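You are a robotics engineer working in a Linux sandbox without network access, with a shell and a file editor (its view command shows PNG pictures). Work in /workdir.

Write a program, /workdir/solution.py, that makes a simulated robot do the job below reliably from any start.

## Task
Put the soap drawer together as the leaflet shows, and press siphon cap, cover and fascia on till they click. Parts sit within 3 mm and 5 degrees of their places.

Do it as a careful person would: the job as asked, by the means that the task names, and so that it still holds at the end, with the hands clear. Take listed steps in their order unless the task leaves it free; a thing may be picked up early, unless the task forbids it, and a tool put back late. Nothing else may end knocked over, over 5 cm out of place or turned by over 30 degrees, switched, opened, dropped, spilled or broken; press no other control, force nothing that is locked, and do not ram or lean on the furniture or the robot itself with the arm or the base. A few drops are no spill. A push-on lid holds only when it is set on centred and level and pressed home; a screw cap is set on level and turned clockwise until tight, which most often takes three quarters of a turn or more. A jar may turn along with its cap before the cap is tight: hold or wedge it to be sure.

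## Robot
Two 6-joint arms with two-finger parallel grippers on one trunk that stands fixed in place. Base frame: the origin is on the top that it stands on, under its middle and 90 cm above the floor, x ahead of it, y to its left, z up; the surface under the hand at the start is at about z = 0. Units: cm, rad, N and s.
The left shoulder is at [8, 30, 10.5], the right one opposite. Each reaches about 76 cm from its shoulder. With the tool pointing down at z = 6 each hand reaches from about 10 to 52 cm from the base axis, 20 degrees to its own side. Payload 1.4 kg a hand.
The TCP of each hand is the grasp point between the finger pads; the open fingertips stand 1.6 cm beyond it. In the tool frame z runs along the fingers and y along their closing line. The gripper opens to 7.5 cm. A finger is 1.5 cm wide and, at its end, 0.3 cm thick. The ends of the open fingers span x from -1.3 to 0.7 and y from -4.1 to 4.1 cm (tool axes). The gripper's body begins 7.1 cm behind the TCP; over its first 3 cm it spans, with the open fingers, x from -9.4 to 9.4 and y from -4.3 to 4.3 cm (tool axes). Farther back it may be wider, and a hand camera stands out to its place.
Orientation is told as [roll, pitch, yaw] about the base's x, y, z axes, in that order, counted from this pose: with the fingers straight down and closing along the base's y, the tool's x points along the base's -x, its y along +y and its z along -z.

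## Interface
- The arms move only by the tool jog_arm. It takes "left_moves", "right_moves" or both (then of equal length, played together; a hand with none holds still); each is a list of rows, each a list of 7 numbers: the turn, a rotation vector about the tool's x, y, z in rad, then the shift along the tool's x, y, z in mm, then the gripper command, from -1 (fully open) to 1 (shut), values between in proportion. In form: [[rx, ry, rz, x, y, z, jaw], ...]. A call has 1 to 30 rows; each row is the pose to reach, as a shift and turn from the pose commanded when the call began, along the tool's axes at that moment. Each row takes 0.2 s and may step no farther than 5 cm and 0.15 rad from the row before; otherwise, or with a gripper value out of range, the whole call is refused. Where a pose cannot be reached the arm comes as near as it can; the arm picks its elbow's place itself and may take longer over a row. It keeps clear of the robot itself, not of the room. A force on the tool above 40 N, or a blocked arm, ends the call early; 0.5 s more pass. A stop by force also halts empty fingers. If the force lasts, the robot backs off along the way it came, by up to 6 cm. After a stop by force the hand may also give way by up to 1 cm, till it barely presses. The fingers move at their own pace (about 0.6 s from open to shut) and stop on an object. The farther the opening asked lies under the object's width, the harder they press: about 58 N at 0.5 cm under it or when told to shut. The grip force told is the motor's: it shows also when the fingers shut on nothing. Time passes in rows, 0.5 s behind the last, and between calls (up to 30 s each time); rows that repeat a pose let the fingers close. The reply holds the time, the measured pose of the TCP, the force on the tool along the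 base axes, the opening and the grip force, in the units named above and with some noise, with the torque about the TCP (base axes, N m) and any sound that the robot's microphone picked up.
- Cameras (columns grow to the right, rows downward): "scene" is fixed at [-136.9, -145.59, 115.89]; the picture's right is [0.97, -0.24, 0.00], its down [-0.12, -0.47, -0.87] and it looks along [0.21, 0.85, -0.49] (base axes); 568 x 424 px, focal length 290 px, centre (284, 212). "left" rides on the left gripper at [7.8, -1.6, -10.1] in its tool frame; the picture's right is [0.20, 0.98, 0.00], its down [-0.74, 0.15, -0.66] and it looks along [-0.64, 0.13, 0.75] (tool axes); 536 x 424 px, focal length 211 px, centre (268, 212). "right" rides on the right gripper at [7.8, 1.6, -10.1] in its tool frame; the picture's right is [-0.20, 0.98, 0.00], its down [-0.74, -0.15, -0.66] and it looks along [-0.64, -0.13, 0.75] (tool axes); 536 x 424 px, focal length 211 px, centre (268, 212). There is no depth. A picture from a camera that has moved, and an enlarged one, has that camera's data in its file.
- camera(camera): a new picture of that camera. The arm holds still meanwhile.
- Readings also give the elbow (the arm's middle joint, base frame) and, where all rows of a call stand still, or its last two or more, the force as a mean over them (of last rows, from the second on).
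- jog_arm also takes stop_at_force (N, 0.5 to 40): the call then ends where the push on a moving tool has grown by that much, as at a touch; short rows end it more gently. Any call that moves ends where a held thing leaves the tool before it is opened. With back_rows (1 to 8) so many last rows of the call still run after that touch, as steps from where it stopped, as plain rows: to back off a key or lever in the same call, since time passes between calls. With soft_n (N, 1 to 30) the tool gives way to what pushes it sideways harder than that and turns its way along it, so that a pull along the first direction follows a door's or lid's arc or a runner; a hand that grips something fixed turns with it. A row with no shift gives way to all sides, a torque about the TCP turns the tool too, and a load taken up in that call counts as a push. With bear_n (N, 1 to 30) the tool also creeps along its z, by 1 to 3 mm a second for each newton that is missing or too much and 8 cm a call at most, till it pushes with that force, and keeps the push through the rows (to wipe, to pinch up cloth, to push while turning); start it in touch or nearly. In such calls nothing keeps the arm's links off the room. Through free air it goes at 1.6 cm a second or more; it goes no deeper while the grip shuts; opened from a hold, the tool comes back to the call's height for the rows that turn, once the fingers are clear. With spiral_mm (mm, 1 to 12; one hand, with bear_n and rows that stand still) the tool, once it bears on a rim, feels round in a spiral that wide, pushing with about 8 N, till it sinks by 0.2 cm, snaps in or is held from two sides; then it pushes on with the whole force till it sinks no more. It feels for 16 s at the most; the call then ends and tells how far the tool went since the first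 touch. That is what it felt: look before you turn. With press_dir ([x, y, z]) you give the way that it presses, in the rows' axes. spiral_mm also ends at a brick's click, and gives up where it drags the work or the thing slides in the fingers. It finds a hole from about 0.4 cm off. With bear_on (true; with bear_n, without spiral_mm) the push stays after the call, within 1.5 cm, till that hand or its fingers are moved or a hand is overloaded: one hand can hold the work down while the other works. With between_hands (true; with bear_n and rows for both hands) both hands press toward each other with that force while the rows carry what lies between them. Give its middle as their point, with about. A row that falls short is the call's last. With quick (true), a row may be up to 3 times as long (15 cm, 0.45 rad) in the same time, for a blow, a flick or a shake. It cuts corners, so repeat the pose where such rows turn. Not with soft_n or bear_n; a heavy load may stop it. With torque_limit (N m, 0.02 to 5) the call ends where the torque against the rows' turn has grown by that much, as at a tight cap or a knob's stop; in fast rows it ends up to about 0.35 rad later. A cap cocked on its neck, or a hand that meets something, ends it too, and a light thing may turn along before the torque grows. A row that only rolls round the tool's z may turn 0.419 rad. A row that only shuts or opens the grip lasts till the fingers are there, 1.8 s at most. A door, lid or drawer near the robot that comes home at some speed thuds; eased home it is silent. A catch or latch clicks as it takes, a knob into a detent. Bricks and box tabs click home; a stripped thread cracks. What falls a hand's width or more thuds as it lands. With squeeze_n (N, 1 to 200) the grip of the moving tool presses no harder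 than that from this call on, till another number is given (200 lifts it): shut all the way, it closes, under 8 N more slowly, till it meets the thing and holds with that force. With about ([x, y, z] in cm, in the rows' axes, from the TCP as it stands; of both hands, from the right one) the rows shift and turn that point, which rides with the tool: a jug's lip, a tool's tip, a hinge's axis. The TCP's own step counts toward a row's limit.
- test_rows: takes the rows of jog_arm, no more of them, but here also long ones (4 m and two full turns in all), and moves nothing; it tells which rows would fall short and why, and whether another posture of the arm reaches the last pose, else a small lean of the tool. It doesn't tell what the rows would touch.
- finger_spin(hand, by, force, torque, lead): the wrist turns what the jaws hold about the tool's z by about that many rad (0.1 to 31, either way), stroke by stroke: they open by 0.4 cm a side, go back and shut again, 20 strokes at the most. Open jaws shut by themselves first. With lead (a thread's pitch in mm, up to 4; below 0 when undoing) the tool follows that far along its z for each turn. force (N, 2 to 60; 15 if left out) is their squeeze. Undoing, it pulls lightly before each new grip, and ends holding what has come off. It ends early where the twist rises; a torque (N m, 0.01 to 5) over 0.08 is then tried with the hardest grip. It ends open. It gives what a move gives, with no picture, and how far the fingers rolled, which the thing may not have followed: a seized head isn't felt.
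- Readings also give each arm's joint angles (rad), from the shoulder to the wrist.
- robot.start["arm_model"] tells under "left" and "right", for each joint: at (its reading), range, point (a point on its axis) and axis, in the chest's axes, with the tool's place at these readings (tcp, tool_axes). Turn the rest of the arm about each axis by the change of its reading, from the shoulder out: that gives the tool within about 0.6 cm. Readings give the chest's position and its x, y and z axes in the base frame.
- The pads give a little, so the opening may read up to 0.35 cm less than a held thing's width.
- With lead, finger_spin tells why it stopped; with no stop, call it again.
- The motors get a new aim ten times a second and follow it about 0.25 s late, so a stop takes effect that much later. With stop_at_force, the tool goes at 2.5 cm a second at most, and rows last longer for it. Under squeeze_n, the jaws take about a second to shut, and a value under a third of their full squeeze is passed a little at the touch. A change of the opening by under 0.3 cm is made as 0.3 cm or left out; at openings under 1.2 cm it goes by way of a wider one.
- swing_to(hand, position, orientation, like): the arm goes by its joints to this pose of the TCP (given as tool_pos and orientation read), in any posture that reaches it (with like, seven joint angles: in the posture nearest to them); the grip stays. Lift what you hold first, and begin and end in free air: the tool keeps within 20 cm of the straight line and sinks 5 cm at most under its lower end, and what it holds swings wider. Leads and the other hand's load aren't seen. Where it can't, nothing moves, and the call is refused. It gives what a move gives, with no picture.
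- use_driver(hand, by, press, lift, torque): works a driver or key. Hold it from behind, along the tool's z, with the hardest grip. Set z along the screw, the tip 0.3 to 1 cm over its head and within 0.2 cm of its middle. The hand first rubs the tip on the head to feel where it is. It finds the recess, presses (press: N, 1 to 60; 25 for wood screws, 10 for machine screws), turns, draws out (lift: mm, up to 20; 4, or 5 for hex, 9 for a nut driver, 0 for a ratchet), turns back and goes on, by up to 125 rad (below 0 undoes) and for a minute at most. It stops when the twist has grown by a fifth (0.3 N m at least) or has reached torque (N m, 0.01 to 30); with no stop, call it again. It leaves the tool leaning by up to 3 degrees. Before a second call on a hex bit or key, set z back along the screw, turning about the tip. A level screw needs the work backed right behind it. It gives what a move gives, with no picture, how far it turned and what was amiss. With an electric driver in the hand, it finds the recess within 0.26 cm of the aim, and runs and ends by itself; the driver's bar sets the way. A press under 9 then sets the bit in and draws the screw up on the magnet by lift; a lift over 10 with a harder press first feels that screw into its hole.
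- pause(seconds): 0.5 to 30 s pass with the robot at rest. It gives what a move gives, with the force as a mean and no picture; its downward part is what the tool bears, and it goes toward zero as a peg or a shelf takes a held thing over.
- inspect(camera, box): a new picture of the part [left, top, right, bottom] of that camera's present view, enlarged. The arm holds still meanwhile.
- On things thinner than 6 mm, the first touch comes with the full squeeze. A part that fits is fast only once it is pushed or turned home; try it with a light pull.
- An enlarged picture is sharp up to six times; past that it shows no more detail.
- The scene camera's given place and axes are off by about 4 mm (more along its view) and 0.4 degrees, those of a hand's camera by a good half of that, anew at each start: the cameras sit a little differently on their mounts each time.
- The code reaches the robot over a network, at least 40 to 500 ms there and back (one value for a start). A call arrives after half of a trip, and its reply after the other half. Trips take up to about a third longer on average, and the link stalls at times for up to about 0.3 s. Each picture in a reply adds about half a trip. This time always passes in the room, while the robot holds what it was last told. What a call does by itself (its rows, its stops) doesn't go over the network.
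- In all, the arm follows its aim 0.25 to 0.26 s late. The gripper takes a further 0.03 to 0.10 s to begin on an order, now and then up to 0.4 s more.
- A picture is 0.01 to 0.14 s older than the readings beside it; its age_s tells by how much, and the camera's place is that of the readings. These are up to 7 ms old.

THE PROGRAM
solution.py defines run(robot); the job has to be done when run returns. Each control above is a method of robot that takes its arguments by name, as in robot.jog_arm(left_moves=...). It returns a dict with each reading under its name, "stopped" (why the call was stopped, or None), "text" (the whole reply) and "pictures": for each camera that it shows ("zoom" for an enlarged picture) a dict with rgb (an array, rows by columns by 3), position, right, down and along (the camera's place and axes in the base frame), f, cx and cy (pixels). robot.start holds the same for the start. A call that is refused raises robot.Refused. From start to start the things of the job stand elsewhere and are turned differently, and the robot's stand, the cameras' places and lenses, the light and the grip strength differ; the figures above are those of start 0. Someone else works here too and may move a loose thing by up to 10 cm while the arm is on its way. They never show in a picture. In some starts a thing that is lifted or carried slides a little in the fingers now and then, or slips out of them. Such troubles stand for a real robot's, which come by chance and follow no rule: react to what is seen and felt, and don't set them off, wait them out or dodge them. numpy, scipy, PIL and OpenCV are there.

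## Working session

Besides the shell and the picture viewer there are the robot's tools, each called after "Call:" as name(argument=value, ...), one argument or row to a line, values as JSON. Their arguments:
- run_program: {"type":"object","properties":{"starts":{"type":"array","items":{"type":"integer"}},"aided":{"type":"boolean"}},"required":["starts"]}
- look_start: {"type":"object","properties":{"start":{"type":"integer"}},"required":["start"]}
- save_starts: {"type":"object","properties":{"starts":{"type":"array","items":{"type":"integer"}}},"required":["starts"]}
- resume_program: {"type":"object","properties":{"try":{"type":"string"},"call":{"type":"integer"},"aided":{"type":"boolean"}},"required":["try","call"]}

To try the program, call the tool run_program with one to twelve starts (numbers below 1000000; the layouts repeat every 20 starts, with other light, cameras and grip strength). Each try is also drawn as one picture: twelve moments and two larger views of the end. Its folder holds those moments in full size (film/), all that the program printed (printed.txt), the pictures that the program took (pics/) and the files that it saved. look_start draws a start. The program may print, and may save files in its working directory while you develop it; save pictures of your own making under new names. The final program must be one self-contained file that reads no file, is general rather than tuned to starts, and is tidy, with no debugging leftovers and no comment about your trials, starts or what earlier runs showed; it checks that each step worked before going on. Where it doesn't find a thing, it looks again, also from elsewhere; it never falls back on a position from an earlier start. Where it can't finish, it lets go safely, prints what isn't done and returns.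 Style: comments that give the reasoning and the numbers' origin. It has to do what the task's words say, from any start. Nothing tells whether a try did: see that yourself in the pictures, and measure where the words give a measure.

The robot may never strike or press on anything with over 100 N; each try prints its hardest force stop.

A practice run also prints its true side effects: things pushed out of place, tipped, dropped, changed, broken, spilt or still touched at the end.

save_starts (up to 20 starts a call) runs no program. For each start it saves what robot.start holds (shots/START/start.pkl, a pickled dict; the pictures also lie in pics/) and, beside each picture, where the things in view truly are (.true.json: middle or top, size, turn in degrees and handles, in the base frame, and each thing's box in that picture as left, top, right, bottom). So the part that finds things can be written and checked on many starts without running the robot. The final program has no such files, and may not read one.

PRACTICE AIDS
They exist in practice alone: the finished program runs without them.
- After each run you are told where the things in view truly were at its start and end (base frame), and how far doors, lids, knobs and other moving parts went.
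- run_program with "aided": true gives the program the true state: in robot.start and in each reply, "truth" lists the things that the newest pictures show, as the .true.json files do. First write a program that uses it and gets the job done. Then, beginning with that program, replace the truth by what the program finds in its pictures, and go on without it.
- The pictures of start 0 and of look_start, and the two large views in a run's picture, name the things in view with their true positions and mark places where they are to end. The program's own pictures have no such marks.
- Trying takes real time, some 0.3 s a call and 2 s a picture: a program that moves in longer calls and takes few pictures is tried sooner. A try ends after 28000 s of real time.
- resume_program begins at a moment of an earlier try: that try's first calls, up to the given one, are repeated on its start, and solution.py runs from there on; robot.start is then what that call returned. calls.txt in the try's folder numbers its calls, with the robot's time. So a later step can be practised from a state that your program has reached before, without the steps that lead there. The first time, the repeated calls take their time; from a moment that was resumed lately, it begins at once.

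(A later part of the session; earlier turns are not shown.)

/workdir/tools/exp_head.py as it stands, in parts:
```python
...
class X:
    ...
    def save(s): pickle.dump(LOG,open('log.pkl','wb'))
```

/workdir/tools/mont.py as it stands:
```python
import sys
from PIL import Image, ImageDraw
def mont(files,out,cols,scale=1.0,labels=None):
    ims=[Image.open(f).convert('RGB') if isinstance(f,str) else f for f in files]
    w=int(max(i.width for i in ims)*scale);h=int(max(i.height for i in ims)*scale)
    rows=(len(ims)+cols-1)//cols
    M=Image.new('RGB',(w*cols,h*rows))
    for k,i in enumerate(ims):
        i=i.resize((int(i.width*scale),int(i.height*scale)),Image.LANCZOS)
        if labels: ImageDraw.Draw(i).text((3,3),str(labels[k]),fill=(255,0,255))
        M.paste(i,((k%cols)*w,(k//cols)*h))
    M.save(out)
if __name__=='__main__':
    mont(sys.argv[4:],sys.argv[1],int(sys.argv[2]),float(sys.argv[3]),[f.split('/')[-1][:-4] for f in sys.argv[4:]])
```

```bash
cd /workdir && grep -v "fit " runs/012_start1/dbg.txt | cut -c1-230
```

```text
[14] left offsets [-0.   -0.29  0.09  0.42  0.86 -0.44] mount [0. 0. 0.] tub [31.25 17.18  0.9   0.    0.   -0.03]
[28] right offsets [ 0.    1.11 -1.11  0.4  -0.61  1.07] mount [0. 0. 0.] tub [31.68 17.24  0.9   0.    0.   -0.04]
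[39] tub [31.68 17.24  0.9 ] -2.247945382216582
[39] siphon cap [37.95 33.75  0.9 ] 2.7232343563742294
[39] liquid gate [28.06 37.11  0.9 ] -2.081729728004439
[39] bleach insert [ 32.   -13.96   0.9 ] -1.9464674469874539
[39] softener cover [ 30.32 -21.45   0.9 ] -2.1545894972563127
[39] drawer fascia [34.44 48.62  0.9 ] -1.9111732980962328
[41] PLAN siphon cap 0 left [-0.27  0.    4.41  0.    2.94  0.  ]
[56] opening 1.55 57.0 held vs plan [ 0.15 -0.02  0.32 -0.01 -0.01 -0.  ]
[60] ALIGN siphon cap mm [ 4.95  3.34 66.66] deg [ 1.18 -0.06 -0.1 ] F [-1.1, 1.2, -0.9] true [32.5, 16.3, 11.0] y-20 t1 [31.4, 16.7, 4.1] y-2 t0
[63] ALIGN siphon cap mm [ 0.49  2.89 46.02] deg [ 0.94  0.36 -0.03] F [3.7, -1.1, 0.9] true [32.0, 16.3, 9.0] y-20 t1 [31.4, 16.7, 4.1] y-2 t0
[66] FINE siphon cap mm [ 0.16 -0.58 41.78] deg [-0.08  0.3  -0.17] F [0.6, -1.1, -0.1] true [31.9, 15.9, 8.5] y-20 t1 [31.4, 16.7, 4.1] y-2 t0
[69] FINE siphon cap mm [-0.35 -0.67 36.22] deg [-0.53  0.07 -0.14] F [0.4, -0.2, 0.1] true [31.9, 16.0, 8.0] y-20 t1 [31.4, 16.7, 4.1] y-2 t0
[72] FINE siphon cap mm [-0.52 -0.36 36.17] deg [-0.22  0.16 -0.14] F [0.9, -0.7, -0.2] true [31.9, 16.0, 8.0] y-20 t1 [31.4, 16.7, 4.1] y-2 t0
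[75] FINE siphon cap mm [ 0.15 -0.85 36.1 ] deg [-0.55  0.02 -0.15] F [0.1, 0.0, 0.6] true [31.9, 15.9, 8.0] y-20 t1 [31.4, 16.7, 4.1] y-2 t0
[78] FINE siphon cap mm [ 0.15 -0.83 36.02] deg [-0.59  0.08 -0.15] F [0.7, -1.3, -0.1] true [31.9, 16.0, 8.0] y-20 t1 [31.4, 16.7, 4.1] y-2 t0
[81] FINE siphon cap mm [ 0.05  0.8  35.27] deg [-0.22  0.36 -0.12] F [1.8, -1.0, 0.2] true [31.9, 16.1, 7.9] y-20 t1 [31.4, 16.7, 4.1] y-2 t0
[84] FINE siphon cap mm [ 0.12  0.54 35.25] deg [-0.46  0.47 -0.12] F [0.3, -0.3, -1.2] true [31.9, 16.1, 7.9] y-20 t1 [31.4, 16.7, 4.1] y-2 t0
[87] FINE siphon cap mm [ 0.03  0.55 35.26] deg [-0.56  0.45 -0.12] F [0.4, -1.0, -1.4] true [31.9, 16.1, 7.9] y-20 t1 [31.4, 16.7, 4.1] y-2 t0
[91] DOWN siphon cap mm [ 0.89 -0.03 32.57] deg [-0.7   0.27 -0.1 ] F [-0.3, -0.2, 0.9] true [32.0, 16.0, 7.7] y-20 t1 [31.4, 16.7, 4.1] y-2 t0
[94] DOWN siphon cap mm [ 0.83  0.2  20.9 ] deg [-0.64  0.12 -0.02] F [0.4, -0.2, 0.9] true [32.0, 16.0, 6.5] y-20 t1 [31.4, 16.7, 4.1] y-2 t0
[97] DOWN siphon cap mm [-0.46 -0.16  6.54] deg [-0.49 -0.05 -0.02] F [0.1, 0.8, 0.4] true [31.9, 16.0, 5.1] y-20 t1 [31.4, 16.7, 4.1] y-2 t0
[98]   ! jog_arm {'stop_at_force': 10} heard: snap | stopped in row 7 (left hand): the force on the tool changed by as much as was asked; the commanded pose now lies on the row's line, as far along as the tool got
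[98] time_s: 107.5
left_tool_pos: [31.34, 15.86, 6.57]
left_orientation: [-0.032, -0.194, -0.026]
left_contact_force: [-0.1, -1.2, -0.2]
left_wrist_torque: [0.19, -0.02, -0.03]
left_opening: 1.55
left_finger_force: 56.9
left_joint angles: [0.476, 0.07, 0.0, 1.976, 0.908, 1.627, 0.442]
left_elbow: [9.4, 28.22, 36.8]
right_tool_pos: [25.48, -30.09, 15.46]
right_orientation: [-0.009, 0.0, 0.023]
right_contact_force: [0.7, -0.1, 0.4]
right_wrist_torque: [0.02, -0.02, 0.03]
right_opening: 7.5
right_finger_force: 0.0
right_joint angles: [0.007, -0.12, 0.0, 1.82, 1.442, 1.58, -0.016]
right_elbow: [4.79, -29.99, 36.68]
left joints allow a turn about the tool's z of: [2.618, -1.571]
chest position: [-0.0, 0.0, 10.51]
chest axes: [[1.0, 0.0, 0.0], [0.0, 1.0, 0.0], [0.0, 0.0, 1.0]]
heard: snap
stopped in row 7 (left hand): the force on the tool changed by as much as was asked; the commanded pose now lies on the row's line, as far along as the tool got
[100] PRESS siphon cap mm [0.13 0.06 1.55] deg [-0.28 -0.35 -0.01] F [-0.1, -1.2, -0.2] true [31.9, 16.0, 4.6] y-20 t1 [31.4, 16.7, 4.1] y-3 t0
[101] relaxed [-0.5, 1.0, -3.3]
[104] END [31.9, 16.0, 4.6] y-20 t0 [31.4, 16.7, 4.1] y-3 t0
[126]   ! jog_arm {'stop_at_force': 6} stopped in row 5 (right hand): the force on the tool changed by as much as was asked; the commanded pose now lies on the row's line, as far along as the tool got
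[129] PLAN softener cover 0 left [3.4  0.05 2.8  2.22 2.22 0.  ]
[144] opening 0.42 56.8 held vs plan [ 0.18  0.05  0.08  0.   -0.01 -0.  ]
[148] ALIGN softener cover mm [-1.46 -3.39 21.9 ] deg [-0.29 -0.27 -0.21] F [0.5, -1.1, 0.5] true [28.4, 15.8, 10.1] y-3 t0 [31.4, 16.7, 4.1] y-3 t0
[151] ALIGN softener cover mm [ 0.27 -0.13 20.27] deg [-0.46 -0.11 -0.11] F [-0.2, -0.4, -0.2] true [28.6, 16.2, 10.0] y-3 t0 [31.4, 16.7, 4.1] y-3 t0
[154] FINE softener cover mm [ 0.37  1.1  15.67] deg [-0.26  0.04  0.23] F [2.5, -2.2, 1.7] true [28.6, 16.3, 9.5] y-2 t0 [31.4, 16.7, 4.1] y-3 t0
[157] FINE softener cover mm [ 0.96  0.69 10.41] deg [-0.36 -0.12  0.26] F [0.7, 0.5, 0.1] true [28.7, 16.2, 9.0] y-2 t0 [31.4, 16.7, 4.1] y-3 t0
[160] FINE softener cover mm [-0.12  0.61  8.67] deg [-0.18 -0.04  0.24] F [0.1, -0.2, 0.1] true [28.6, 16.2, 8.8] y-2 t0 [31.4, 16.7, 4.1] y-3 t0
[163] FINE softener cover mm [-0.12  0.62  8.68] deg [-0.16 -0.02  0.24] F [0.4, 1.0, -0.1] true [28.6, 16.2, 8.8] y-2 t0 [31.4, 16.7, 4.1] y-3 t0
[166] FINE softener cover mm [-0.26  0.39  8.44] deg [-0.15  0.04  0.23] F [-0.5, 1.5, -0.5] true [28.6, 16.2, 8.8] y-2 t0 [31.4, 16.7, 4.1] y-3 t0
[169] DOWN softener cover mm [ 0.08 -0.67  3.8 ] deg [-0.19 -0.05  0.23] F [-0.2, -0.2, 0.6] true [28.6, 16.1, 8.3] y-2 t0 [31.4, 16.7, 4.1] y-3 t0
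[170]   ! jog_arm {'stop_at_force': 10} stopped in row 6 (left hand): the force on the tool changed by as much as was asked; the commanded pose now lies on the row's line, as far along as the tool got
[170] time_s: 196.2
left_tool_pos: [31.63, 16.09, 9.6]
left_orientation: [-0.009, -0.012, -1.595]
left_contact_force: [-1.0, 0.3, 0.3]
left_wrist_torque: [0.01, 0.06, 0.0]
left_opening: 0.4
left_finger_force: 57.1
left_joint angles: [0.614, 0.166, 0.0, 1.758, 1.218, 1.557, -0.981]
left_elbow: [11.18, 26.29, 36.5]
right_tool_pos: [25.63, -30.28, 15.28]
right_orientation: [-0.005, -0.005, 0.016]
right_contact_force: [-0.4, -0.5, 0.8]
right_wrist_torque: [0.01, -0.04, 0.02]
right_opening: 2.5
right_finger_force: 0.1
right_joint angles: [-0.005, -0.12, 0.0, 1.827, 1.431, 1.576, -0.021]
right_elbow: [4.81, -30.01, 36.7]
left joints allow a turn about the tool's z of: [1.047, -3.142]
chest position: [-0.0, 0.0, 10.51]
chest axes: [[1.0, 0.0, 0.0], [0.0, 1.0, 0.0], [0.0, 0.0, 1.0]]
stopped in row 6 (left hand): the force on the tool changed by as much as was asked; the commanded pose now lies on the row's line, as far along as the tool got
[172] PRESS softener cover mm [-0.6  -0.27  2.86] deg [-0.2  -0.09  0.29] F [-1.0, 0.3, 0.3] true [28.5, 16.2, 8.2] y-2 t0 [31.4, 16.7, 4.1] y-3 t0
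[173] time_s: 200.1
left_tool_pos: [31.71, 16.09, 9.3]
left_orientation: [0.007, -0.019, -1.594]
left_contact_force: [1.9, -1.5, 15.3]
left_wrist_torque: [-0.02, 0.5, 0.04]
left_opening: 0.4
left_finger_force: 57.4
left_joint angles: [0.614, 0.154, 0.0, 1.784, 1.187, 1.56, -0.979]
left_elbow: [10.9, 26.49, 36.61]
right_tool_pos: [25.62, -30.28, 15.28]
right_orientation: [-0.005, -0.005, 0.016]
right_contact_force: [-0.3, 0.1, 0.1]
right_wrist_torque: [0.0, 0.02, -0.01]
right_opening: 2.5
right_finger_force: 0.0
right_joint angles: [-0.005, -0.12, 0.0, 1.827, 1.431, 1.576, -0.021]
right_elbow: [4.81, -30.01, 36.7]
left joints allow a turn about the tool's z of: [1.047, -3.142]
chest position: [-0.0, 0.0, 10.51]
chest axes: [[1.0, 0.0, 0.0001], [0.0, 1.0, 0.0001], [-0.0001, -0.0001, 1.0]]
[175] PRESS softener cover mm [-0.33 -0.4   1.36] deg [-0.58 -0.55  0.39] F [1.9, -1.5, 15.3] true [28.6, 16.2, 8.0] y-3 t0 [31.4, 16.7, 4.0] y-3 t0
[176]   ! jog_arm {'stop_at_force': 30} heard: snap
[176] time_s: 203.7
left_tool_pos: [31.56, 16.23, 9.01]
left_orientation: [0.03, -0.019, -1.595]
left_contact_force: [0.6, -3.6, 27.8]
left_wrist_torque: [0.35, 0.9, 0.07]
left_opening: 0.42
left_finger_force: 57.0
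left_joint angles: [0.621, 0.133, 0.0, 1.82, 1.154, 1.573, -0.974]
left_elbow: [10.49, 26.81, 36.67]
right_tool_pos: [25.62, -30.28, 15.28]
right_orientation: [-0.005, -0.005, 0.016]
right_contact_force: [-0.3, -0.7, -0.2]
right_wrist_torque: [0.03, -0.03, 0.01]
right_opening: 2.5
right_finger_force: 0.2
right_joint angles: [-0.005, -0.12, 0.0, 1.827, 1.431, 1.576, -0.021]
right_elbow: [4.81, -30.01, 36.7]
left joints allow a turn about the tool's z of: [1.047, -3.142]
chest position: [-0.0, 0.0, 10.51]
chest axes: [[1.0, 0.0, 0.0003], [0.0, 1.0, 0.0002], [-0.0003, -0.0002, 1.0]]
heard: snap
[178] PRESS softener cover mm [-0.65 -0.27  0.25] deg [-0.22 -1.84  0.83] F [0.6, -3.6, 27.8] true [28.6, 16.2, 8.0] y-3 t0 [31.4, 16.7, 4.1] y-3 t0
[179] relaxed [-0.3, -2.7, 23.5]
[182] END [28.6, 16.2, 8.0] y-3 t0 [31.4, 16.7, 4.1] y-3 t0
[184] PLAN liquid gate 0 left [-0.    0.05  6.9   2.22  2.22  0.  ]
[199] opening 0.4 57.1 held vs plan [ 0.08  0.06  0.1   0.   -0.01 -0.01]
[203] ALIGN liquid gate mm [-1.51 -0.05 68.28] deg [-0.06  0.02  0.16] F [-0.6, -0.2, -1.3] true [36.6, 20.9, 12.4] y-2 t0 [31.4, 16.7, 4.1] y-3 t0
[206] ALIGN liquid gate mm [-0.84 -0.31 66.17] deg [-0.04  0.14  0.16] F [0.5, 0.3, -0.3] true [36.7, 20.8, 12.2] y-2 t0 [31.4, 16.7, 4.1] y-3 t0
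[209] FINE liquid gate mm [-0.55 -0.4  59.79] deg [0.09 0.31 0.2 ] F [0.1, -0.5, -0.5] true [36.7, 20.8, 11.5] y-2 t1 [31.4, 16.7, 4.1] y-3 t0
[212] FINE liquid gate mm [-0.45 -0.33 53.66] deg [0.22 0.39 0.19] F [1.0, -0.6, 2.3] true [36.7, 20.8, 10.9] y-2 t1 [31.4, 16.7, 4.1] y-3 t0
[215] FINE liquid gate mm [-0.39 -0.21 53.64] deg [0.14 0.4  0.19] F [-0.3, -0.8, 0.0] true [36.8, 20.8, 10.9] y-2 t1 [31.4, 16.7, 4.1] y-3 t0
[218] DOWN liquid gate mm [ 0.12  0.47 47.15] deg [0.44 0.46 0.25] F [-1.6, 1.2, -1.1] true [36.8, 20.9, 10.2] y-2 t1 [31.4, 16.7, 4.1] y-3 t0
[221] DOWN liquid gate mm [ 0.9   0.42 38.06] deg [0.63 0.33 0.29] F [0.6, 0.0, -0.1] true [36.9, 20.8, 9.3] y-2 t1 [31.4, 16.7, 4.1] y-3 t0
[224] DOWN liquid gate mm [-0.27  1.12 24.19] deg [0.83 0.57 0.39] F [0.7, -0.1, 0.8] true [36.8, 20.9, 7.9] y-2 t1 [31.4, 16.7, 4.1] y-3 t0
[227] DOWN liquid gate mm [ 0.44  0.85 13.99] deg [0.89 0.42 0.51] F [2.2, -0.7, 1.0] true [36.9, 20.8, 6.9] y-2 t1 [31.4, 16.7, 4.1] y-3 t0
[228]   ! jog_arm {'stop_at_force': 10} stopped in row 10 (left hand): the force on the tool changed by as much as was asked; the commanded pose now lies on the row's line, as far along as the tool got
[228] time_s: 260.1
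left_tool_pos: [36.68, 21.06, 8.9]
left_orientation: [-0.01, -0.012, -1.595]
left_contact_force: [-1.0, 0.9, 0.3]
left_wrist_torque: [0.01, 0.03, 0.01]
left_opening: 0.4
left_finger_force: 57.4
left_joint angles: [0.403, 0.248, 0.0, 1.688, 1.211, 1.555, -1.192]
left_elbow: [13.8, 26.71, 36.07]
right_tool_pos: [25.71, -30.24, 15.44]
right_orientation: [-0.01, -0.009, 0.017]
right_contact_force: [-1.3, -0.1, 0.5]
right_wrist_torque: [-0.01, 0.04, 0.01]
right_opening: 2.5
right_finger_force: 0.1
right_joint angles: [0.0, -0.12, 0.0, 1.82, 1.433, 1.581, -0.017]
right_elbow: [4.81, -30.01, 36.7]
left joints allow a turn about the tool's z of: [0.698, -3.491]
chest position: [-0.0, 0.0, 10.51]
chest axes: [[1.0, 0.0, 0.0], [0.0, 1.0, 0.0], [0.0, 0.0, 1.0]]
stopped in row 10 (left hand): the force on the tool changed by as much as was asked; the commanded pose now lies on the row's line, as far along as the tool got
[230] PRESS liquid gate mm [-0.54  1.22  1.82] deg [1.14 0.58 0.36] F [-1.0, 0.9, 0.3] true [36.8, 20.9, 5.6] y-3 t1 [31.4, 16.7, 4.1] y-3 t0
[231] relaxed [0.0, 0.1, -1.1]
[234] END [36.9, 21.0, 5.6] y-3 t0 [31.4, 16.7, 4.1] y-3 t0
[258] PLAN bleach insert 0 left [-0.    0.05  6.7   2.22  2.22  0.  ]
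[273] opening 0.32 56.6 held vs plan [ 0.06 -0.16  0.31 -0.02 -0.01 -0.01]
[277] ALIGN bleach insert mm [-1.2   0.07 66.67] deg [ 0.3   0.22 -0.07] F [0.9, -0.2, 0.0] true [26.2, 11.8, 12.1] y-3 t1 [31.4, 16.7, 4.1] y-3 t0
[280] ALIGN bleach insert mm [-0.24  1.03 66.94] deg [0.44 0.38 0.14] F [-1.8, 1.4, -2.5] true [26.3, 11.9, 12.2] y-3 t1 [31.4, 16.7, 4.1] y-3 t0
[283] FINE bleach insert mm [ 1.14  0.04 63.99] deg [ 0.03 -0.17  0.22] F [1.1, 0.0, 0.3] true [26.4, 11.8, 11.9] y-3 t0 [31.4, 16.7, 4.1] y-3 t0
[286] FINE bleach insert mm [ 0.44  0.77 57.2 ] deg [-0.1  -0.18  0.19] F [0.6, -0.6, 0.3] true [26.4, 11.9, 11.2] y-3 t0 [31.4, 16.7, 4.1] y-3 t0
[289] FINE bleach insert mm [ 0.4   0.81 57.19] deg [-0.13 -0.18  0.18] F [0.0, -0.3, -0.3] true [26.4, 11.9, 11.2] y-3 t0 [31.4, 16.7, 4.1] y-3 t0
[292] FINE bleach insert mm [ 0.39 -0.96 57.2 ] deg [-0.68 -0.51  0.02] F [0.9, -0.6, -0.4] true [26.4, 11.8, 11.2] y-3 t1 [31.4, 16.7, 4.1] y-3 t0
[295] FINE bleach insert mm [-0.46  0.15 56.55] deg [-0.41 -0.27  0.16] F [1.3, -2.1, -0.2] true [26.3, 11.9, 11.1] y-3 t0 [31.4, 16.7, 4.1] y-3 t0
[298] DOWN bleach insert mm [-0.79 -0.35 51.02] deg [-0.82 -0.45 -0.04] F [0.8, -0.3, 0.4] true [26.2, 11.9, 10.6] y-3 t0 [31.4, 16.7, 4.1] y-3 t0
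[301] DOWN bleach insert mm [-0.48 -0.38 39.69] deg [-0.64 -0.37  0.04] F [-0.1, -0.5, 0.6] true [26.3, 11.8, 9.4] y-3 t1 [31.4, 16.7, 4.1] y-3 t0
[304] DOWN bleach insert mm [-0.07 -0.84 28.79] deg [-0.84 -0.6  -0.05] F [-0.5, 0.2, -0.2] true [26.3, 11.8, 8.3] y-3 t1 [31.4, 16.7, 4.1] y-3 t0
[307] DOWN bleach insert mm [ 0.37 -0.54 16.52] deg [-0.95 -0.74 -0.01] F [-1.7, 0.8, -0.8] true [26.3, 11.8, 7.1] y-3 t1 [31.4, 16.7, 4.1] y-3 t0
[308]   ! jog_arm {'stop_at_force': 10} stopped in row 12 (left hand): the force on the tool changed by as much as was asked; the commanded pose now lies on the row's line, as far along as the tool got
[308] time_s: 349.6
left_tool_pos: [26.16, 12.24, 8.75]
left_orientation: [0.005, -0.018, -1.597]
left_contact_force: [-1.1, 0.9, 0.4]
left_wrist_torque: [0.02, 0.01, 0.02]
left_opening: 0.32
left_finger_force: 57.2
left_joint angles: [0.831, 0.098, 0.0, 1.869, 1.159, 1.562, -0.766]
left_elbow: [9.1, 26.62, 36.81]
right_tool_pos: [25.91, -30.24, 15.27]
right_orientation: [-0.012, -0.01, 0.023]
right_contact_force: [0.6, -0.6, -0.3]
right_wrist_torque: [-0.05, 0.0, -0.02]
right_opening: 2.39
right_finger_force: 0.1
right_joint angles: [0.003, -0.115, 0.0, 1.824, 1.422, 1.583, -0.019]
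right_elbow: [4.89, -30.0, 36.71]
left joints allow a turn about the tool's z of: [1.222, -2.967]
chest position: [-0.0, 0.0, 10.51]
chest axes: [[1.0, 0.0, 0.0], [0.0, 1.0, 0.0], [0.0, 0.0, 1.0]]
stopped in row 12 (left hand): the force on the tool changed by as much as was asked; the commanded pose now lies on the row's line, as far along as the tool got
[310] PRESS bleach insert mm [0.46 0.93 2.64] deg [-0.84 -0.86  0.18] F [-1.1, 0.9, 0.4] true [26.4, 11.9, 5.7] y-3 t1 [31.4, 16.7, 4.1] y-3 t0
[311] relaxed [-1.3, 1.9, -1.8]
[314] END [26.2, 11.9, 5.5] y-3 t0 [31.4, 16.7, 4.1] y-3 t0
[316] PLAN drawer fascia 2 left [ 0.    0.11  6.64  2.14 -2.14  0.16]
[331] opening 2.14 57.1 held vs plan [-0.04  0.01 -0.06 -0.   -0.01 -0.01]
[335] ALIGN drawer fascia mm [ 1.65  3.76 67.6 ] deg [ 0.07 -0.31  0.25] F [-0.4, 0.0, -0.6] true [21.5, 17.6, 13.0] y-3 t2 [31.4, 16.7, 4.1] y-3 t0
[338] ALIGN drawer fascia mm [ 0.38  1.15 64.93] deg [-0.16 -0.3   0.3 ] F [0.9, 0.5, -0.2] true [21.3, 17.4, 12.8] y-3 t2 [31.4, 16.7, 4.1] y-3 t0
[341] FINE drawer fascia mm [ 0.27 -0.75 61.04] deg [-0.39 -0.1  -0.14] F [0.0, 0.1, 0.0] true [21.4, 17.2, 12.4] y-3 t2 [31.4, 16.7, 4.1] y-3 t0
[344] FINE drawer fascia mm [-2.75 -0.36 52.97] deg [-0.55 -0.11 -0.37] F [0.4, -0.7, 0.3] true [21.3, 17.3, 11.6] y-3 t1 [31.4, 16.7, 4.1] y-3 t0
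[347] FINE drawer fascia mm [-3.45 -0.12 52.86] deg [-0.45  0.29 -0.3 ] F [0.0, -0.3, -1.3] true [21.3, 17.3, 11.5] y-3 t1 [31.4, 16.7, 4.1] y-3 t0
[350] FINE drawer fascia mm [ 3.27 -0.58 54.76] deg [-0.63  0.33 -0.3 ] F [-0.1, -0.2, -1.5] true [21.7, 17.3, 11.7] y-3 t1 [31.4, 16.7, 4.1] y-3 t0
[353] FINE drawer fascia mm [ 2.63  0.05 54.33] deg [-0.75  0.28 -0.18] F [-0.9, -0.1, -1.7] true [21.6, 17.3, 11.7] y-3 t1 [31.4, 16.7, 4.1] y-3 t0
[356] FINE drawer fascia mm [ 2.23  0.14 55.04] deg [-0.9   0.01 -0.02] F [0.5, 0.0, 0.1] true [21.5, 17.4, 11.7] y-3 t2 [31.4, 16.7, 4.1] y-3 t0
[359] FINE drawer fascia mm [ 1.37  0.02 54.02] deg [-0.84  0.6   0.21] F [0.6, 0.3, -1.0] true [21.3, 17.4, 11.6] y-3 t1 [31.4, 16.7, 4.1] y-3 t0
[362] FAIL drawer fascia Traceback (most recent call last):
  File "solution.py", line 902, in run
    job.install(h); dbg('END',true(part),true(TUB)); print('END',part.name,true(part),true(TUB))
    ~~~~~~~~~~~^^^
  File "solution.py", line 863, in install
    place, off = look('FINE')
                 ~~~~^^^^^^^^
  File "solution.py", line 852, in look
    place, off = self.offset(hand)
                 ~~~~~~~~~~~^^^^^^
  File "solution.py", line 842, in offset
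    raise Trouble("the tub is not where it was")
<run_path>.Trouble: the tub is not where it was
```

```bash
cd /workdir && grep -E "fit other" runs/012_start*/dbg.txt | cut -c1-200; grep -E "^\[(31[6-9]|3[2-6][0-9])\]" runs/012_start1/dbg.txt | cut -c1-200; python3 tools/v.py 012_start1 3 1.0 1 329 331 340 341 361
```

```text
runs/012_start1/dbg.txt:[1]     fit other [1] f=673 share 0.30 n 121 moved mm [0.42 0.32 0.31] deg [-0.  0.  0.]
runs/012_start1/dbg.txt:[3]     fit other [3] f=673 share 0.29 n 157 moved mm [0.41 0.25 0.88] deg [-0. -0.  0.]
runs/012_start1/dbg.txt:[15]     fit other [15] f=677 share 0.25 n 107 moved mm [-0.85 -1.4  -0.32] deg [ 0.  0. -0.]
runs/012_start1/dbg.txt:[17]     fit other [17] f=677 share 0.19 n 112 moved mm [-0.89 -1.32  0.82] deg [-0. -0. -0.]
runs/012_start2/dbg.txt:[1]     fit other [1] f=673 share 0.40 n 151 moved mm [-1.75  2.42  1.92] deg [ 0.  0. -0.]
runs/012_start2/dbg.txt:[3]     fit other [3] f=673 share 0.33 n 150 moved mm [-1.79  2.41  1.85] deg [ 0. -0. -0.]
runs/012_start2/dbg.txt:[15]     fit other [15] f=678 share 0.19 n 123 moved mm [ 0.37  3.21 -4.5 ] deg [-0. -0.  0.]
runs/012_start2/dbg.txt:[17]     fit other [17] f=678 share 0.20 n 106 moved mm [ 0.35  3.26 -4.54] deg [ 0.  0. -0.]
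runs/012_start3/dbg.txt:[1]     fit other [1] f=673 share 0.11 n 66 moved mm [-2.1  -0.07 -0.58] deg [-0. -0.  0.]
runs/012_start3/dbg.txt:[3]     fit other [3] f=673 share 0.26 n 128 moved mm [-2.45  0.02  0.09] deg [ 0. -0. -0.]
runs/012_start3/dbg.txt:[29]     fit other [29] f=682 share 0.33 n 147 moved mm [-2.65  0.47 -2.9 ] deg [-0. -0. -0.]
runs/012_start3/dbg.txt:[31]     fit other [31] f=682 share 0.38 n 166 moved mm [-2.62  0.45 -2.9 ] deg [ 0. -0. -0.]
[316] PLAN drawer fascia 2 left [ 0.    0.11  6.64  2.14 -2.14  0.16]
[319]     fit drawer fascia [319] f=344 share 0.89 n 152 moved mm [ 1.98 -5.36  0.34] deg [ 0.18  0.48 -0.15]
[321]     fit drawer fascia [321] f=340 share 0.90 n 212 moved mm [ 0.74 -0.58  0.75] deg [ 0.05  1.01 -0.14]
[323]     fit drawer fascia [323] f=323 share 0.86 n 190 moved mm [ 0.59  0.6  -2.28] deg [0.13 0.14 0.14]
[325]     fit drawer fascia [325] f=292 share 0.87 n 169 moved mm [-1.2   0.48 -2.  ] deg [-0.04  1.71  0.57]
[327]     fit drawer fascia [327] f=286 share 0.75 n 143 moved mm [ 0.82 -1.28 -3.15] deg [ 0.18  1.94 -0.6 ]
[329]     fit drawer fascia [329] f=292 share 0.59 n 73 moved mm [-0.52  0.03 -0.07] deg [-0.04 -0.24 -0.6 ]
[331]     fit drawer fascia [331] f=292 share 0.58 n 73 moved mm [-0.59 -0.02  0.5 ] deg [-0.51 -0.35 -0.59]
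[331] opening 2.14 57.1 held vs plan [-0.04  0.01 -0.06 -0.   -0.01 -0.01]
[335]     fit drawer fascia [335] f=287 share 0.42 n 56 moved mm [-0.   -0.03  0.18] deg [-0.34 -0.27 -0.43]
[335]     fit tub [334, 335] f=287 share 0.72 n 149 moved mm [-2.22 -4.32 -1.83] deg [-0.15  0.66 -0.11]
[335] ALIGN drawer fascia mm [ 1.65  3.76 67.6 ] deg [ 0.07 -0.31  0.25] F [-0.4, 0.0, -0.6] true [21.5, 17.6, 13.0] y-3 t2 [31.4, 16.7, 4.1] y-3 t0
[338]     fit drawer fascia [338] f=287 share 0.54 n 68 moved mm [ 0.05 -0.03  0.09] deg [-0.23 -0.26 -0.43]
[338]     fit tub [337, 338] f=287 share 0.89 n 149 moved mm [ 0.37 -0.33 -1.65] deg [-0.15  0.7  -0.06]
[338] ALIGN drawer fascia mm [ 0.38  1.15 64.93] deg [-0.16 -0.3   0.3 ] F [0.9, 0.5, -0.2] true [21.3, 17.4, 12.8] y-3 t2 [31.4, 16.7, 4.1] y-3 t0
[341]     fit drawer fascia [341] f=288 share 0.54 n 67 moved mm [ 0.04 -0.03  0.12] deg [-0.19 -0.21 -0.38]
[341]     fit tub [340, 341] f=288 share 0.89 n 146 moved mm [ 0.58 -0.21 -1.96] deg [-0.17  0.77  0.05]
[341] FINE drawer fascia mm [ 0.27 -0.75 61.04] deg [-0.39 -0.1  -0.14] F [0.0, 0.1, 0.0] true [21.4, 17.2, 12.4] y-3 t2 [31.4, 16.7, 4.1] y-3 t0
[344]     fit drawer fascia [344] f=288 share 0.55 n 69 moved mm [ 0.03 -0.03  0.02] deg [-0.11 -0.19 -0.33]
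[344]     fit tub [343, 344] f=288 share 0.59 n 149 moved mm [ 2.55  0.93 -2.06] deg [-0.02  1.04  0.24]
[344] FINE drawer fascia mm [-2.75 -0.36 52.97] deg [-0.55 -0.11 -0.37] F [0.4, -0.7, 0.3] true [21.3, 17.3, 11.6] y-3 t1 [31.4, 16.7, 4.1] y-3 t0
[347]     fit drawer fascia [347] f=288 share 0.56 n 70 moved mm [ 0.06 -0.04  0.03] deg [-0.12 -0.15 -0.34]
[347]     fit tub [346, 347] f=288 share 0.82 n 156 moved mm [ 1.72  0.68 -1.6 ] deg [-0.12  0.79  0.02]
[347] FINE drawer fascia mm [-3.45 -0.12 52.86] deg [-0.45  0.29 -0.3 ] F [0.0, -0.3, -1.3] true [21.3, 17.3, 11.5] y-3 t1 [31.4, 16.7, 4.1] y-3 t0
[350]     fit drawer fascia [350] f=288 share 0.52 n 67 moved mm [ 0.1  -0.03  0.02] deg [-0.1  -0.12 -0.41]
[350]     fit tub [349, 350] f=288 share 0.87 n 142 moved mm [-2.14 -0.06 -1.76] deg [-0.16  0.67 -0.05]
[350] FINE drawer fascia mm [ 3.27 -0.58 54.76] deg [-0.63  0.33 -0.3 ] F [-0.1, -0.2, -1.5] true [21.7, 17.3, 11.7] y-3 t1 [31.4, 16.7, 4.1] y-3 t0
[353]     fit drawer fascia [353] f=288 share 0.49 n 62 moved mm [ 0.07 -0.01  0.05] deg [-0.08 -0.08 -0.33]
[353]     fit tub [352, 353] f=288 share 0.87 n 143 moved mm [ 0.26  0.05 -1.75] deg [-0.12  0.7  -0.03]
[353] FINE drawer fascia mm [ 2.63  0.05 54.33] deg [-0.75  0.28 -0.18] F [-0.9, -0.1, -1.7] true [21.6, 17.3, 11.7] y-3 t1 [31.4, 16.7, 4.1] y-3 t0
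[356]     fit drawer fascia [356] f=288 share 0.51 n 64 moved mm [ 0.07 -0.01  0.02] deg [-0.04 -0.06 -0.28]
[356]     fit tub [355, 356] f=288 share 0.87 n 138 moved mm [-0.04 -1.03 -1.68] deg [-0.13  0.65 -0.17]
[356] FINE drawer fascia mm [ 2.23  0.14 55.04] deg [-0.9   0.01 -0.02] F [0.5, 0.0, 0.1] true [21.5, 17.4, 11.7] y-3 t2 [31.4, 16.7, 4.1] y-3 t0
[359]     fit drawer fascia [359] f=288 share 0.53 n 66 moved mm [ 0.1  -0.02  0.02] deg [-0.1  -0.08 -0.23]
[359]     fit tub [358, 359] f=288 share 0.51 n 145 moved mm [-1.61 -0.04 -1.58] deg [-0.29  0.26 -0.21]
[359] FINE drawer fascia mm [ 1.37  0.02 54.02] deg [-0.84  0.6   0.21] F [0.6, 0.3, -1.0] true [21.3, 17.4, 11.6] y-3 t1 [31.4, 16.7, 4.1] y-3 t0
[362]     fit drawer fascia [362] f=289 share 0.55 n 68 moved mm [ 0.07 -0.03  0.  ] deg [-0.09 -0.   -0.3 ]
[362]     fit tub [361, 362] f=289 share 0.25 n 138 moved mm [ 1.46  0.34 -1.58] deg [-0.24  0.59  0.1 ]
[362] FAIL drawer fascia Traceback (most recent call last):
[369]     fit tub [369] f=211 share 0.56 n 148 moved mm [ 3.32 -1.38 -1.55] deg [0.57 0.4  0.65]
[369]     fit tub [369] f=211 share 0.56 n 149 moved mm [ 1.9  -3.24 -1.55] deg [ 0.58  0.39 -2.36]
[369]     fit tub [369] f=211 share 0.56 n 148 moved mm [ 1.81 -2.12 -1.55] deg [0.56 0.42 3.65]
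[369]     fit tub [369] f=211 share 0.53 n 147 moved mm [ 0.51 -1.71 -1.56] deg [ 0.57  0.33 -5.33]
[1, 329, 331, 340, 341, 361]
```

View /workdir/view/a.png

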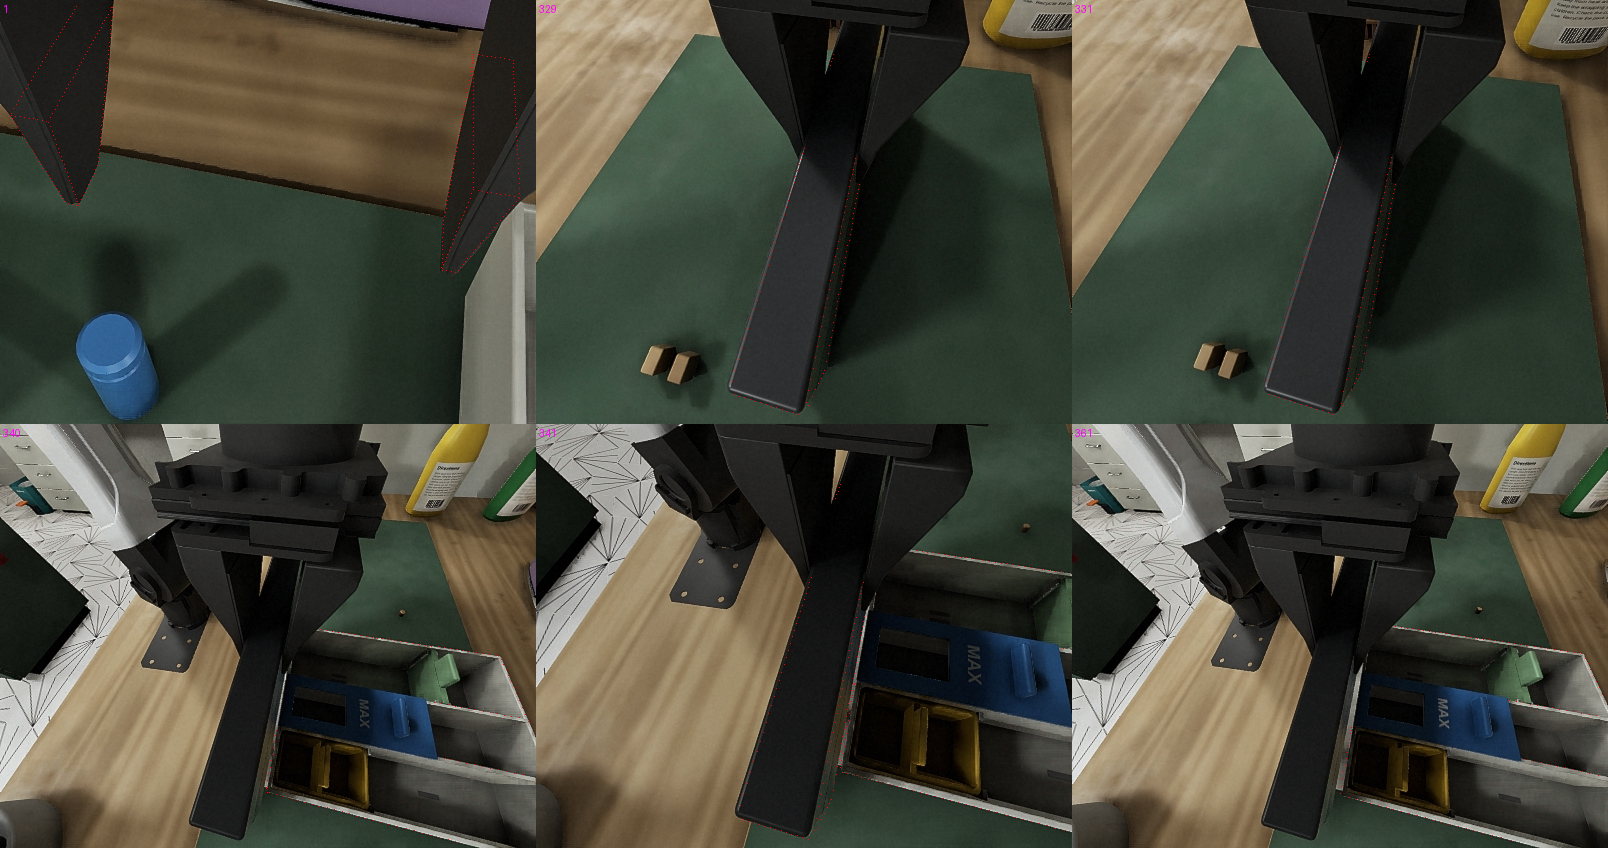

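```bash
cd /workdir && awk '/PLAN softener/,/END/' runs/012_start2/dbg.txt | grep -E "^\[" | cut -c1-190 | head -60; echo; awk '/PLAN bleach/,/FAIL/' runs/012_start3/dbg.txt | grep -E "^\[" | cut -c1-190 | tail -14
```

```text
[132] PLAN softener cover 0 left [3.4  0.05 2.8  2.22 2.22 0.  ]
[135]     fit softener cover [135] f=554 share 0.89 n 398 moved mm [ 0.98 -4.79  2.72] deg [-0.46  0.25  0.45]
[137]     fit softener cover [137] f=552 share 0.91 n 413 moved mm [-1.08  0.13  3.23] deg [-0.39  0.16 -0.2 ]
[139]     fit softener cover [139] f=516 share 0.88 n 369 moved mm [-0.03 -0.69  2.9 ] deg [-0.56  0.02 -0.03]
[141]     fit softener cover [141] f=456 share 0.87 n 342 moved mm [-0.16 -0.27  3.16] deg [-0.55  0.05  0.04]
[143]     fit softener cover [143] f=438 share 0.84 n 321 moved mm [-0.24  0.04  2.84] deg [-0.65  0.02 -0.07]
[145]     fit softener cover [145] f=447 share 0.02 n 232 moved mm [-0.07 -0.23 -0.19] deg [-0.14 -0.03  0.13]
[147]     fit softener cover [147] f=447 share 0.02 n 236 moved mm [ 0.03 -0.09 -0.11] deg [-0.01 -0.07  0.12]
[147] opening 0.39 55.3 held vs plan [ 0.    0.03 -0.06 -0.   -0.    0.  ]
[151]     fit softener cover [151] f=416 share 0.02 n 220 moved mm [ 0.04 -0.03 -0.04] deg [-0.29 -0.03  0.06]
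[151]     fit tub [150, 151] f=416 share 0.84 n 362 moved mm [-0.33 -1.32  0.5 ] deg [-0.1  -0.19 -0.25]
[151] ALIGN softener cover mm [ 1.01  1.64 23.32] deg [-0.27  0.24  0.2 ] F [0.7, -0.8, -0.5] true [32.0, 15.5, 10.3] y0 t0 [34.3, 16.0, 4.1] y0 t0
[154]     fit softener cover [154] f=416 share 0.02 n 221 moved mm [ 0.07 -0.09 -0.13] deg [-0.12 -0.05  0.07]
[154]     fit tub [153, 154] f=416 share 0.87 n 320 moved mm [-0.75 -1.02  0.64] deg [-0.05 -0.24 -0.2 ]
[154] ALIGN softener cover mm [ 0.92  1.79 20.05] deg [-0.32  0.21  0.19] F [0.6, -0.3, 0.0] true [32.0, 15.5, 10.0] y0 t0 [34.3, 16.0, 4.1] y0 t0
[157]     fit softener cover [157] f=416 share 0.02 n 235 moved mm [-0.   -0.06 -0.06] deg [ 0.   -0.04  0.06]
[157]     fit tub [156, 157] f=416 share 0.85 n 310 moved mm [-0.04 -0.01  0.69] deg [-0.02 -0.18 -0.05]
[157] FINE softener cover mm [ 0.33 -0.17 15.57] deg [-0.08 -0.1   0.05] F [0.9, -0.4, 0.0] true [31.9, 15.3, 9.5] y0 t0 [34.3, 16.0, 4.1] y0 t0
[160]     fit softener cover [160] f=417 share 0.01 n 220 moved mm [ 0.05 -0.13 -0.12] deg [-0.01 -0.05  0.08]
[160]     fit tub [159, 160] f=417 share 0.85 n 229 moved mm [ 0.35 -0.08  0.68] deg [-0.06 -0.26  0.05]
[160] FINE softener cover mm [-0.46  0.31  7.92] deg [-0.04 -0.03  0.02] F [1.2, -0.2, -0.2] true [31.8, 15.4, 8.8] y0 t0 [34.3, 16.0, 4.1] y0 t0
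[163]     fit softener cover [163] f=417 share 0.02 n 221 moved mm [ 0.05 -0.05 -0.07] deg [-0.07 -0.03  0.07]
[163]     fit tub [162, 163] f=417 share 0.88 n 231 moved mm [-0.52  0.13  0.66] deg [-0.06 -0.13  0.02]
[163] FINE softener cover mm [-0.34  0.21  7.99] deg [-0.11 -0.02 -0.01] F [-0.6, 0.2, -0.3] true [31.8, 15.4, 8.8] y0 t0 [34.3, 16.0, 4.1] y0 t0
[166]     fit softener cover [166] f=417 share 0.02 n 219 moved mm [-0.02 -0.09 -0.13] deg [-0.1  -0.03  0.09]
[166]     fit tub [165, 166] f=417 share 0.86 n 231 moved mm [0.32 0.47 0.44] deg [-0.01 -0.25  0.  ]
[166] DOWN softener cover mm [ 1.03 -0.79  5.96] deg [-0.43 -0.36 -0.02] F [0.6, -0.4, 0.1] true [32.0, 15.3, 8.6] y0 t0 [34.3, 16.0, 4.1] y0 t0
[167]   ! jog_arm {'stop_at_force': 10} stopped in row 4 (left hand): the force on the tool changed by as much as was asked; the commanded pose now lies on the row's line, as far along as th
[167] time_s: 160.7
[169]     fit softener cover [169] f=418 share 0.01 n 219 moved mm [-0.03 -0.09 -0.12] deg [-0.1  -0.03  0.07]
[169]     fit tub [168, 169] f=418 share 0.85 n 230 moved mm [0.35 0.01 0.46] deg [-0.18 -0.21  0.25]
[169] PRESS softener cover mm [ 1.66 -1.06  5.67] deg [-0.64 -0.68 -0.09] F [3.5, -2.3, 1.7] true [32.0, 15.3, 8.6] y0 t1 [34.3, 16.0, 4.1] y0 t0
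[170] time_s: 164.0
[172]     fit softener cover [172] f=418 share 0.01 n 202 moved mm [ 0.03 -0.11 -0.08] deg [-0.01 -0.02  0.06]
[172]     fit tub [171, 172] f=418 share 0.86 n 242 moved mm [-0.41  0.09 -0.6 ] deg [-0.19 -0.01 -0.03]
[172] PRESS softener cover mm [ 2.15 -0.99  2.8 ] deg [-1.12 -3.03 -0.4 ] F [-0.5, -3.4, 13.9] true [32.0, 15.3, 8.3] y-1 t3 [34.3, 16.0, 4.0] y0 t0
[173] time_s: 167.1
[175]     fit softener cover [175] f=419 share 0.12 n 152 moved mm [ 0.28 -0.68  0.2 ] deg [-0.32  0.43  0.97]
[175]     fit tub [174, 175] f=419 share 0.89 n 290 moved mm [-1.53  0.14 -2.43] deg [-0.05  0.33 -0.06]
[175] PRESS softener cover mm [ 3.07 -1.75  1.65] deg [-1.63 -4.61  0.36] F [0.7, -2.9, 24.3] true [32.0, 15.3, 8.2] y-1 t3 [34.3, 16.0, 4.0] y0 t0
[176] relaxed [0.3, -2.9, 21.7]
[179] END [32.2, 15.4, 8.3] y0 t3 [34.3, 16.1, 4.1] y0 t0

[230] PLAN bleach insert 1 right [-0.   -0.21  6.79 -2.14  2.14  0.16]
[233]     fit bleach insert [233] f=770 share 0.91 n 217 moved mm [7.01 0.78 0.41] deg [ 0.36  0.33 -0.29]
[235]     fit bleach insert [235] f=754 share 0.93 n 220 moved mm [ 0.83 -1.18  0.1 ] deg [ 0.35  0.47 -0.16]
[237]     fit bleach insert [237] f=722 share 0.90 n 220 moved mm [ 0.24 -0.47 -0.25] deg [ 0.5   0.4  -0.11]
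[239]     fit bleach insert [239] f=662 share 0.97 n 210 moved mm [-0.44  0.13 -0.53] deg [ 0.61  0.19 -0.09]
[241]     fit bleach insert [241] f=643 share 0.95 n 206 moved mm [ 0.2  -0.07 -0.44] deg [ 0.55  0.19 -0.02]
[243]     fit bleach insert [243] f=683 share 0.98 n 212 moved mm [-0.43 -0.06  0.36] deg [ 0.21 -0.19  0.13]
[245]     fit bleach insert [245] f=683 share 0.96 n 209 moved mm [-0.5  -0.04  0.04] deg [ 0.02 -0.08  0.11]
[245] opening 0.3 60.3 held vs plan [-0.05  0.01  0.14  0.   -0.    0.  ]
[249]     fit bleach insert [249] f=617 share 0.93 n 185 moved mm [-0.53  0.06 -0.06] deg [-0.09 -0.02  0.13]
[249]     fit tub [248, 249] f=617 share 0.07 n 342 moved mm [4.8  4.96 0.81] deg [-0.01 -0.13 -0.34]
[249] FAIL bleach insert Traceback (most recent call last):
```

```bash
cd /workdir && python3 tools/v.py 012_start2 2 1.4 143 145 160 162 && cp view/a.png view/b.png && python3 tools/v.py 012_start3 2 1.4 248 249 guess && python3 -c "
from PIL import Image
a=Image.open('view/b.png');b=Image.open('view/a.png');c=Image.new('RGB',(a.width,a.height+b.height));c.paste(a,(0,0));c.paste(b,(0,a.height));c.save('view/a.png')"
```

```text
[143, 145, 160, 162]
[248, 249]
```

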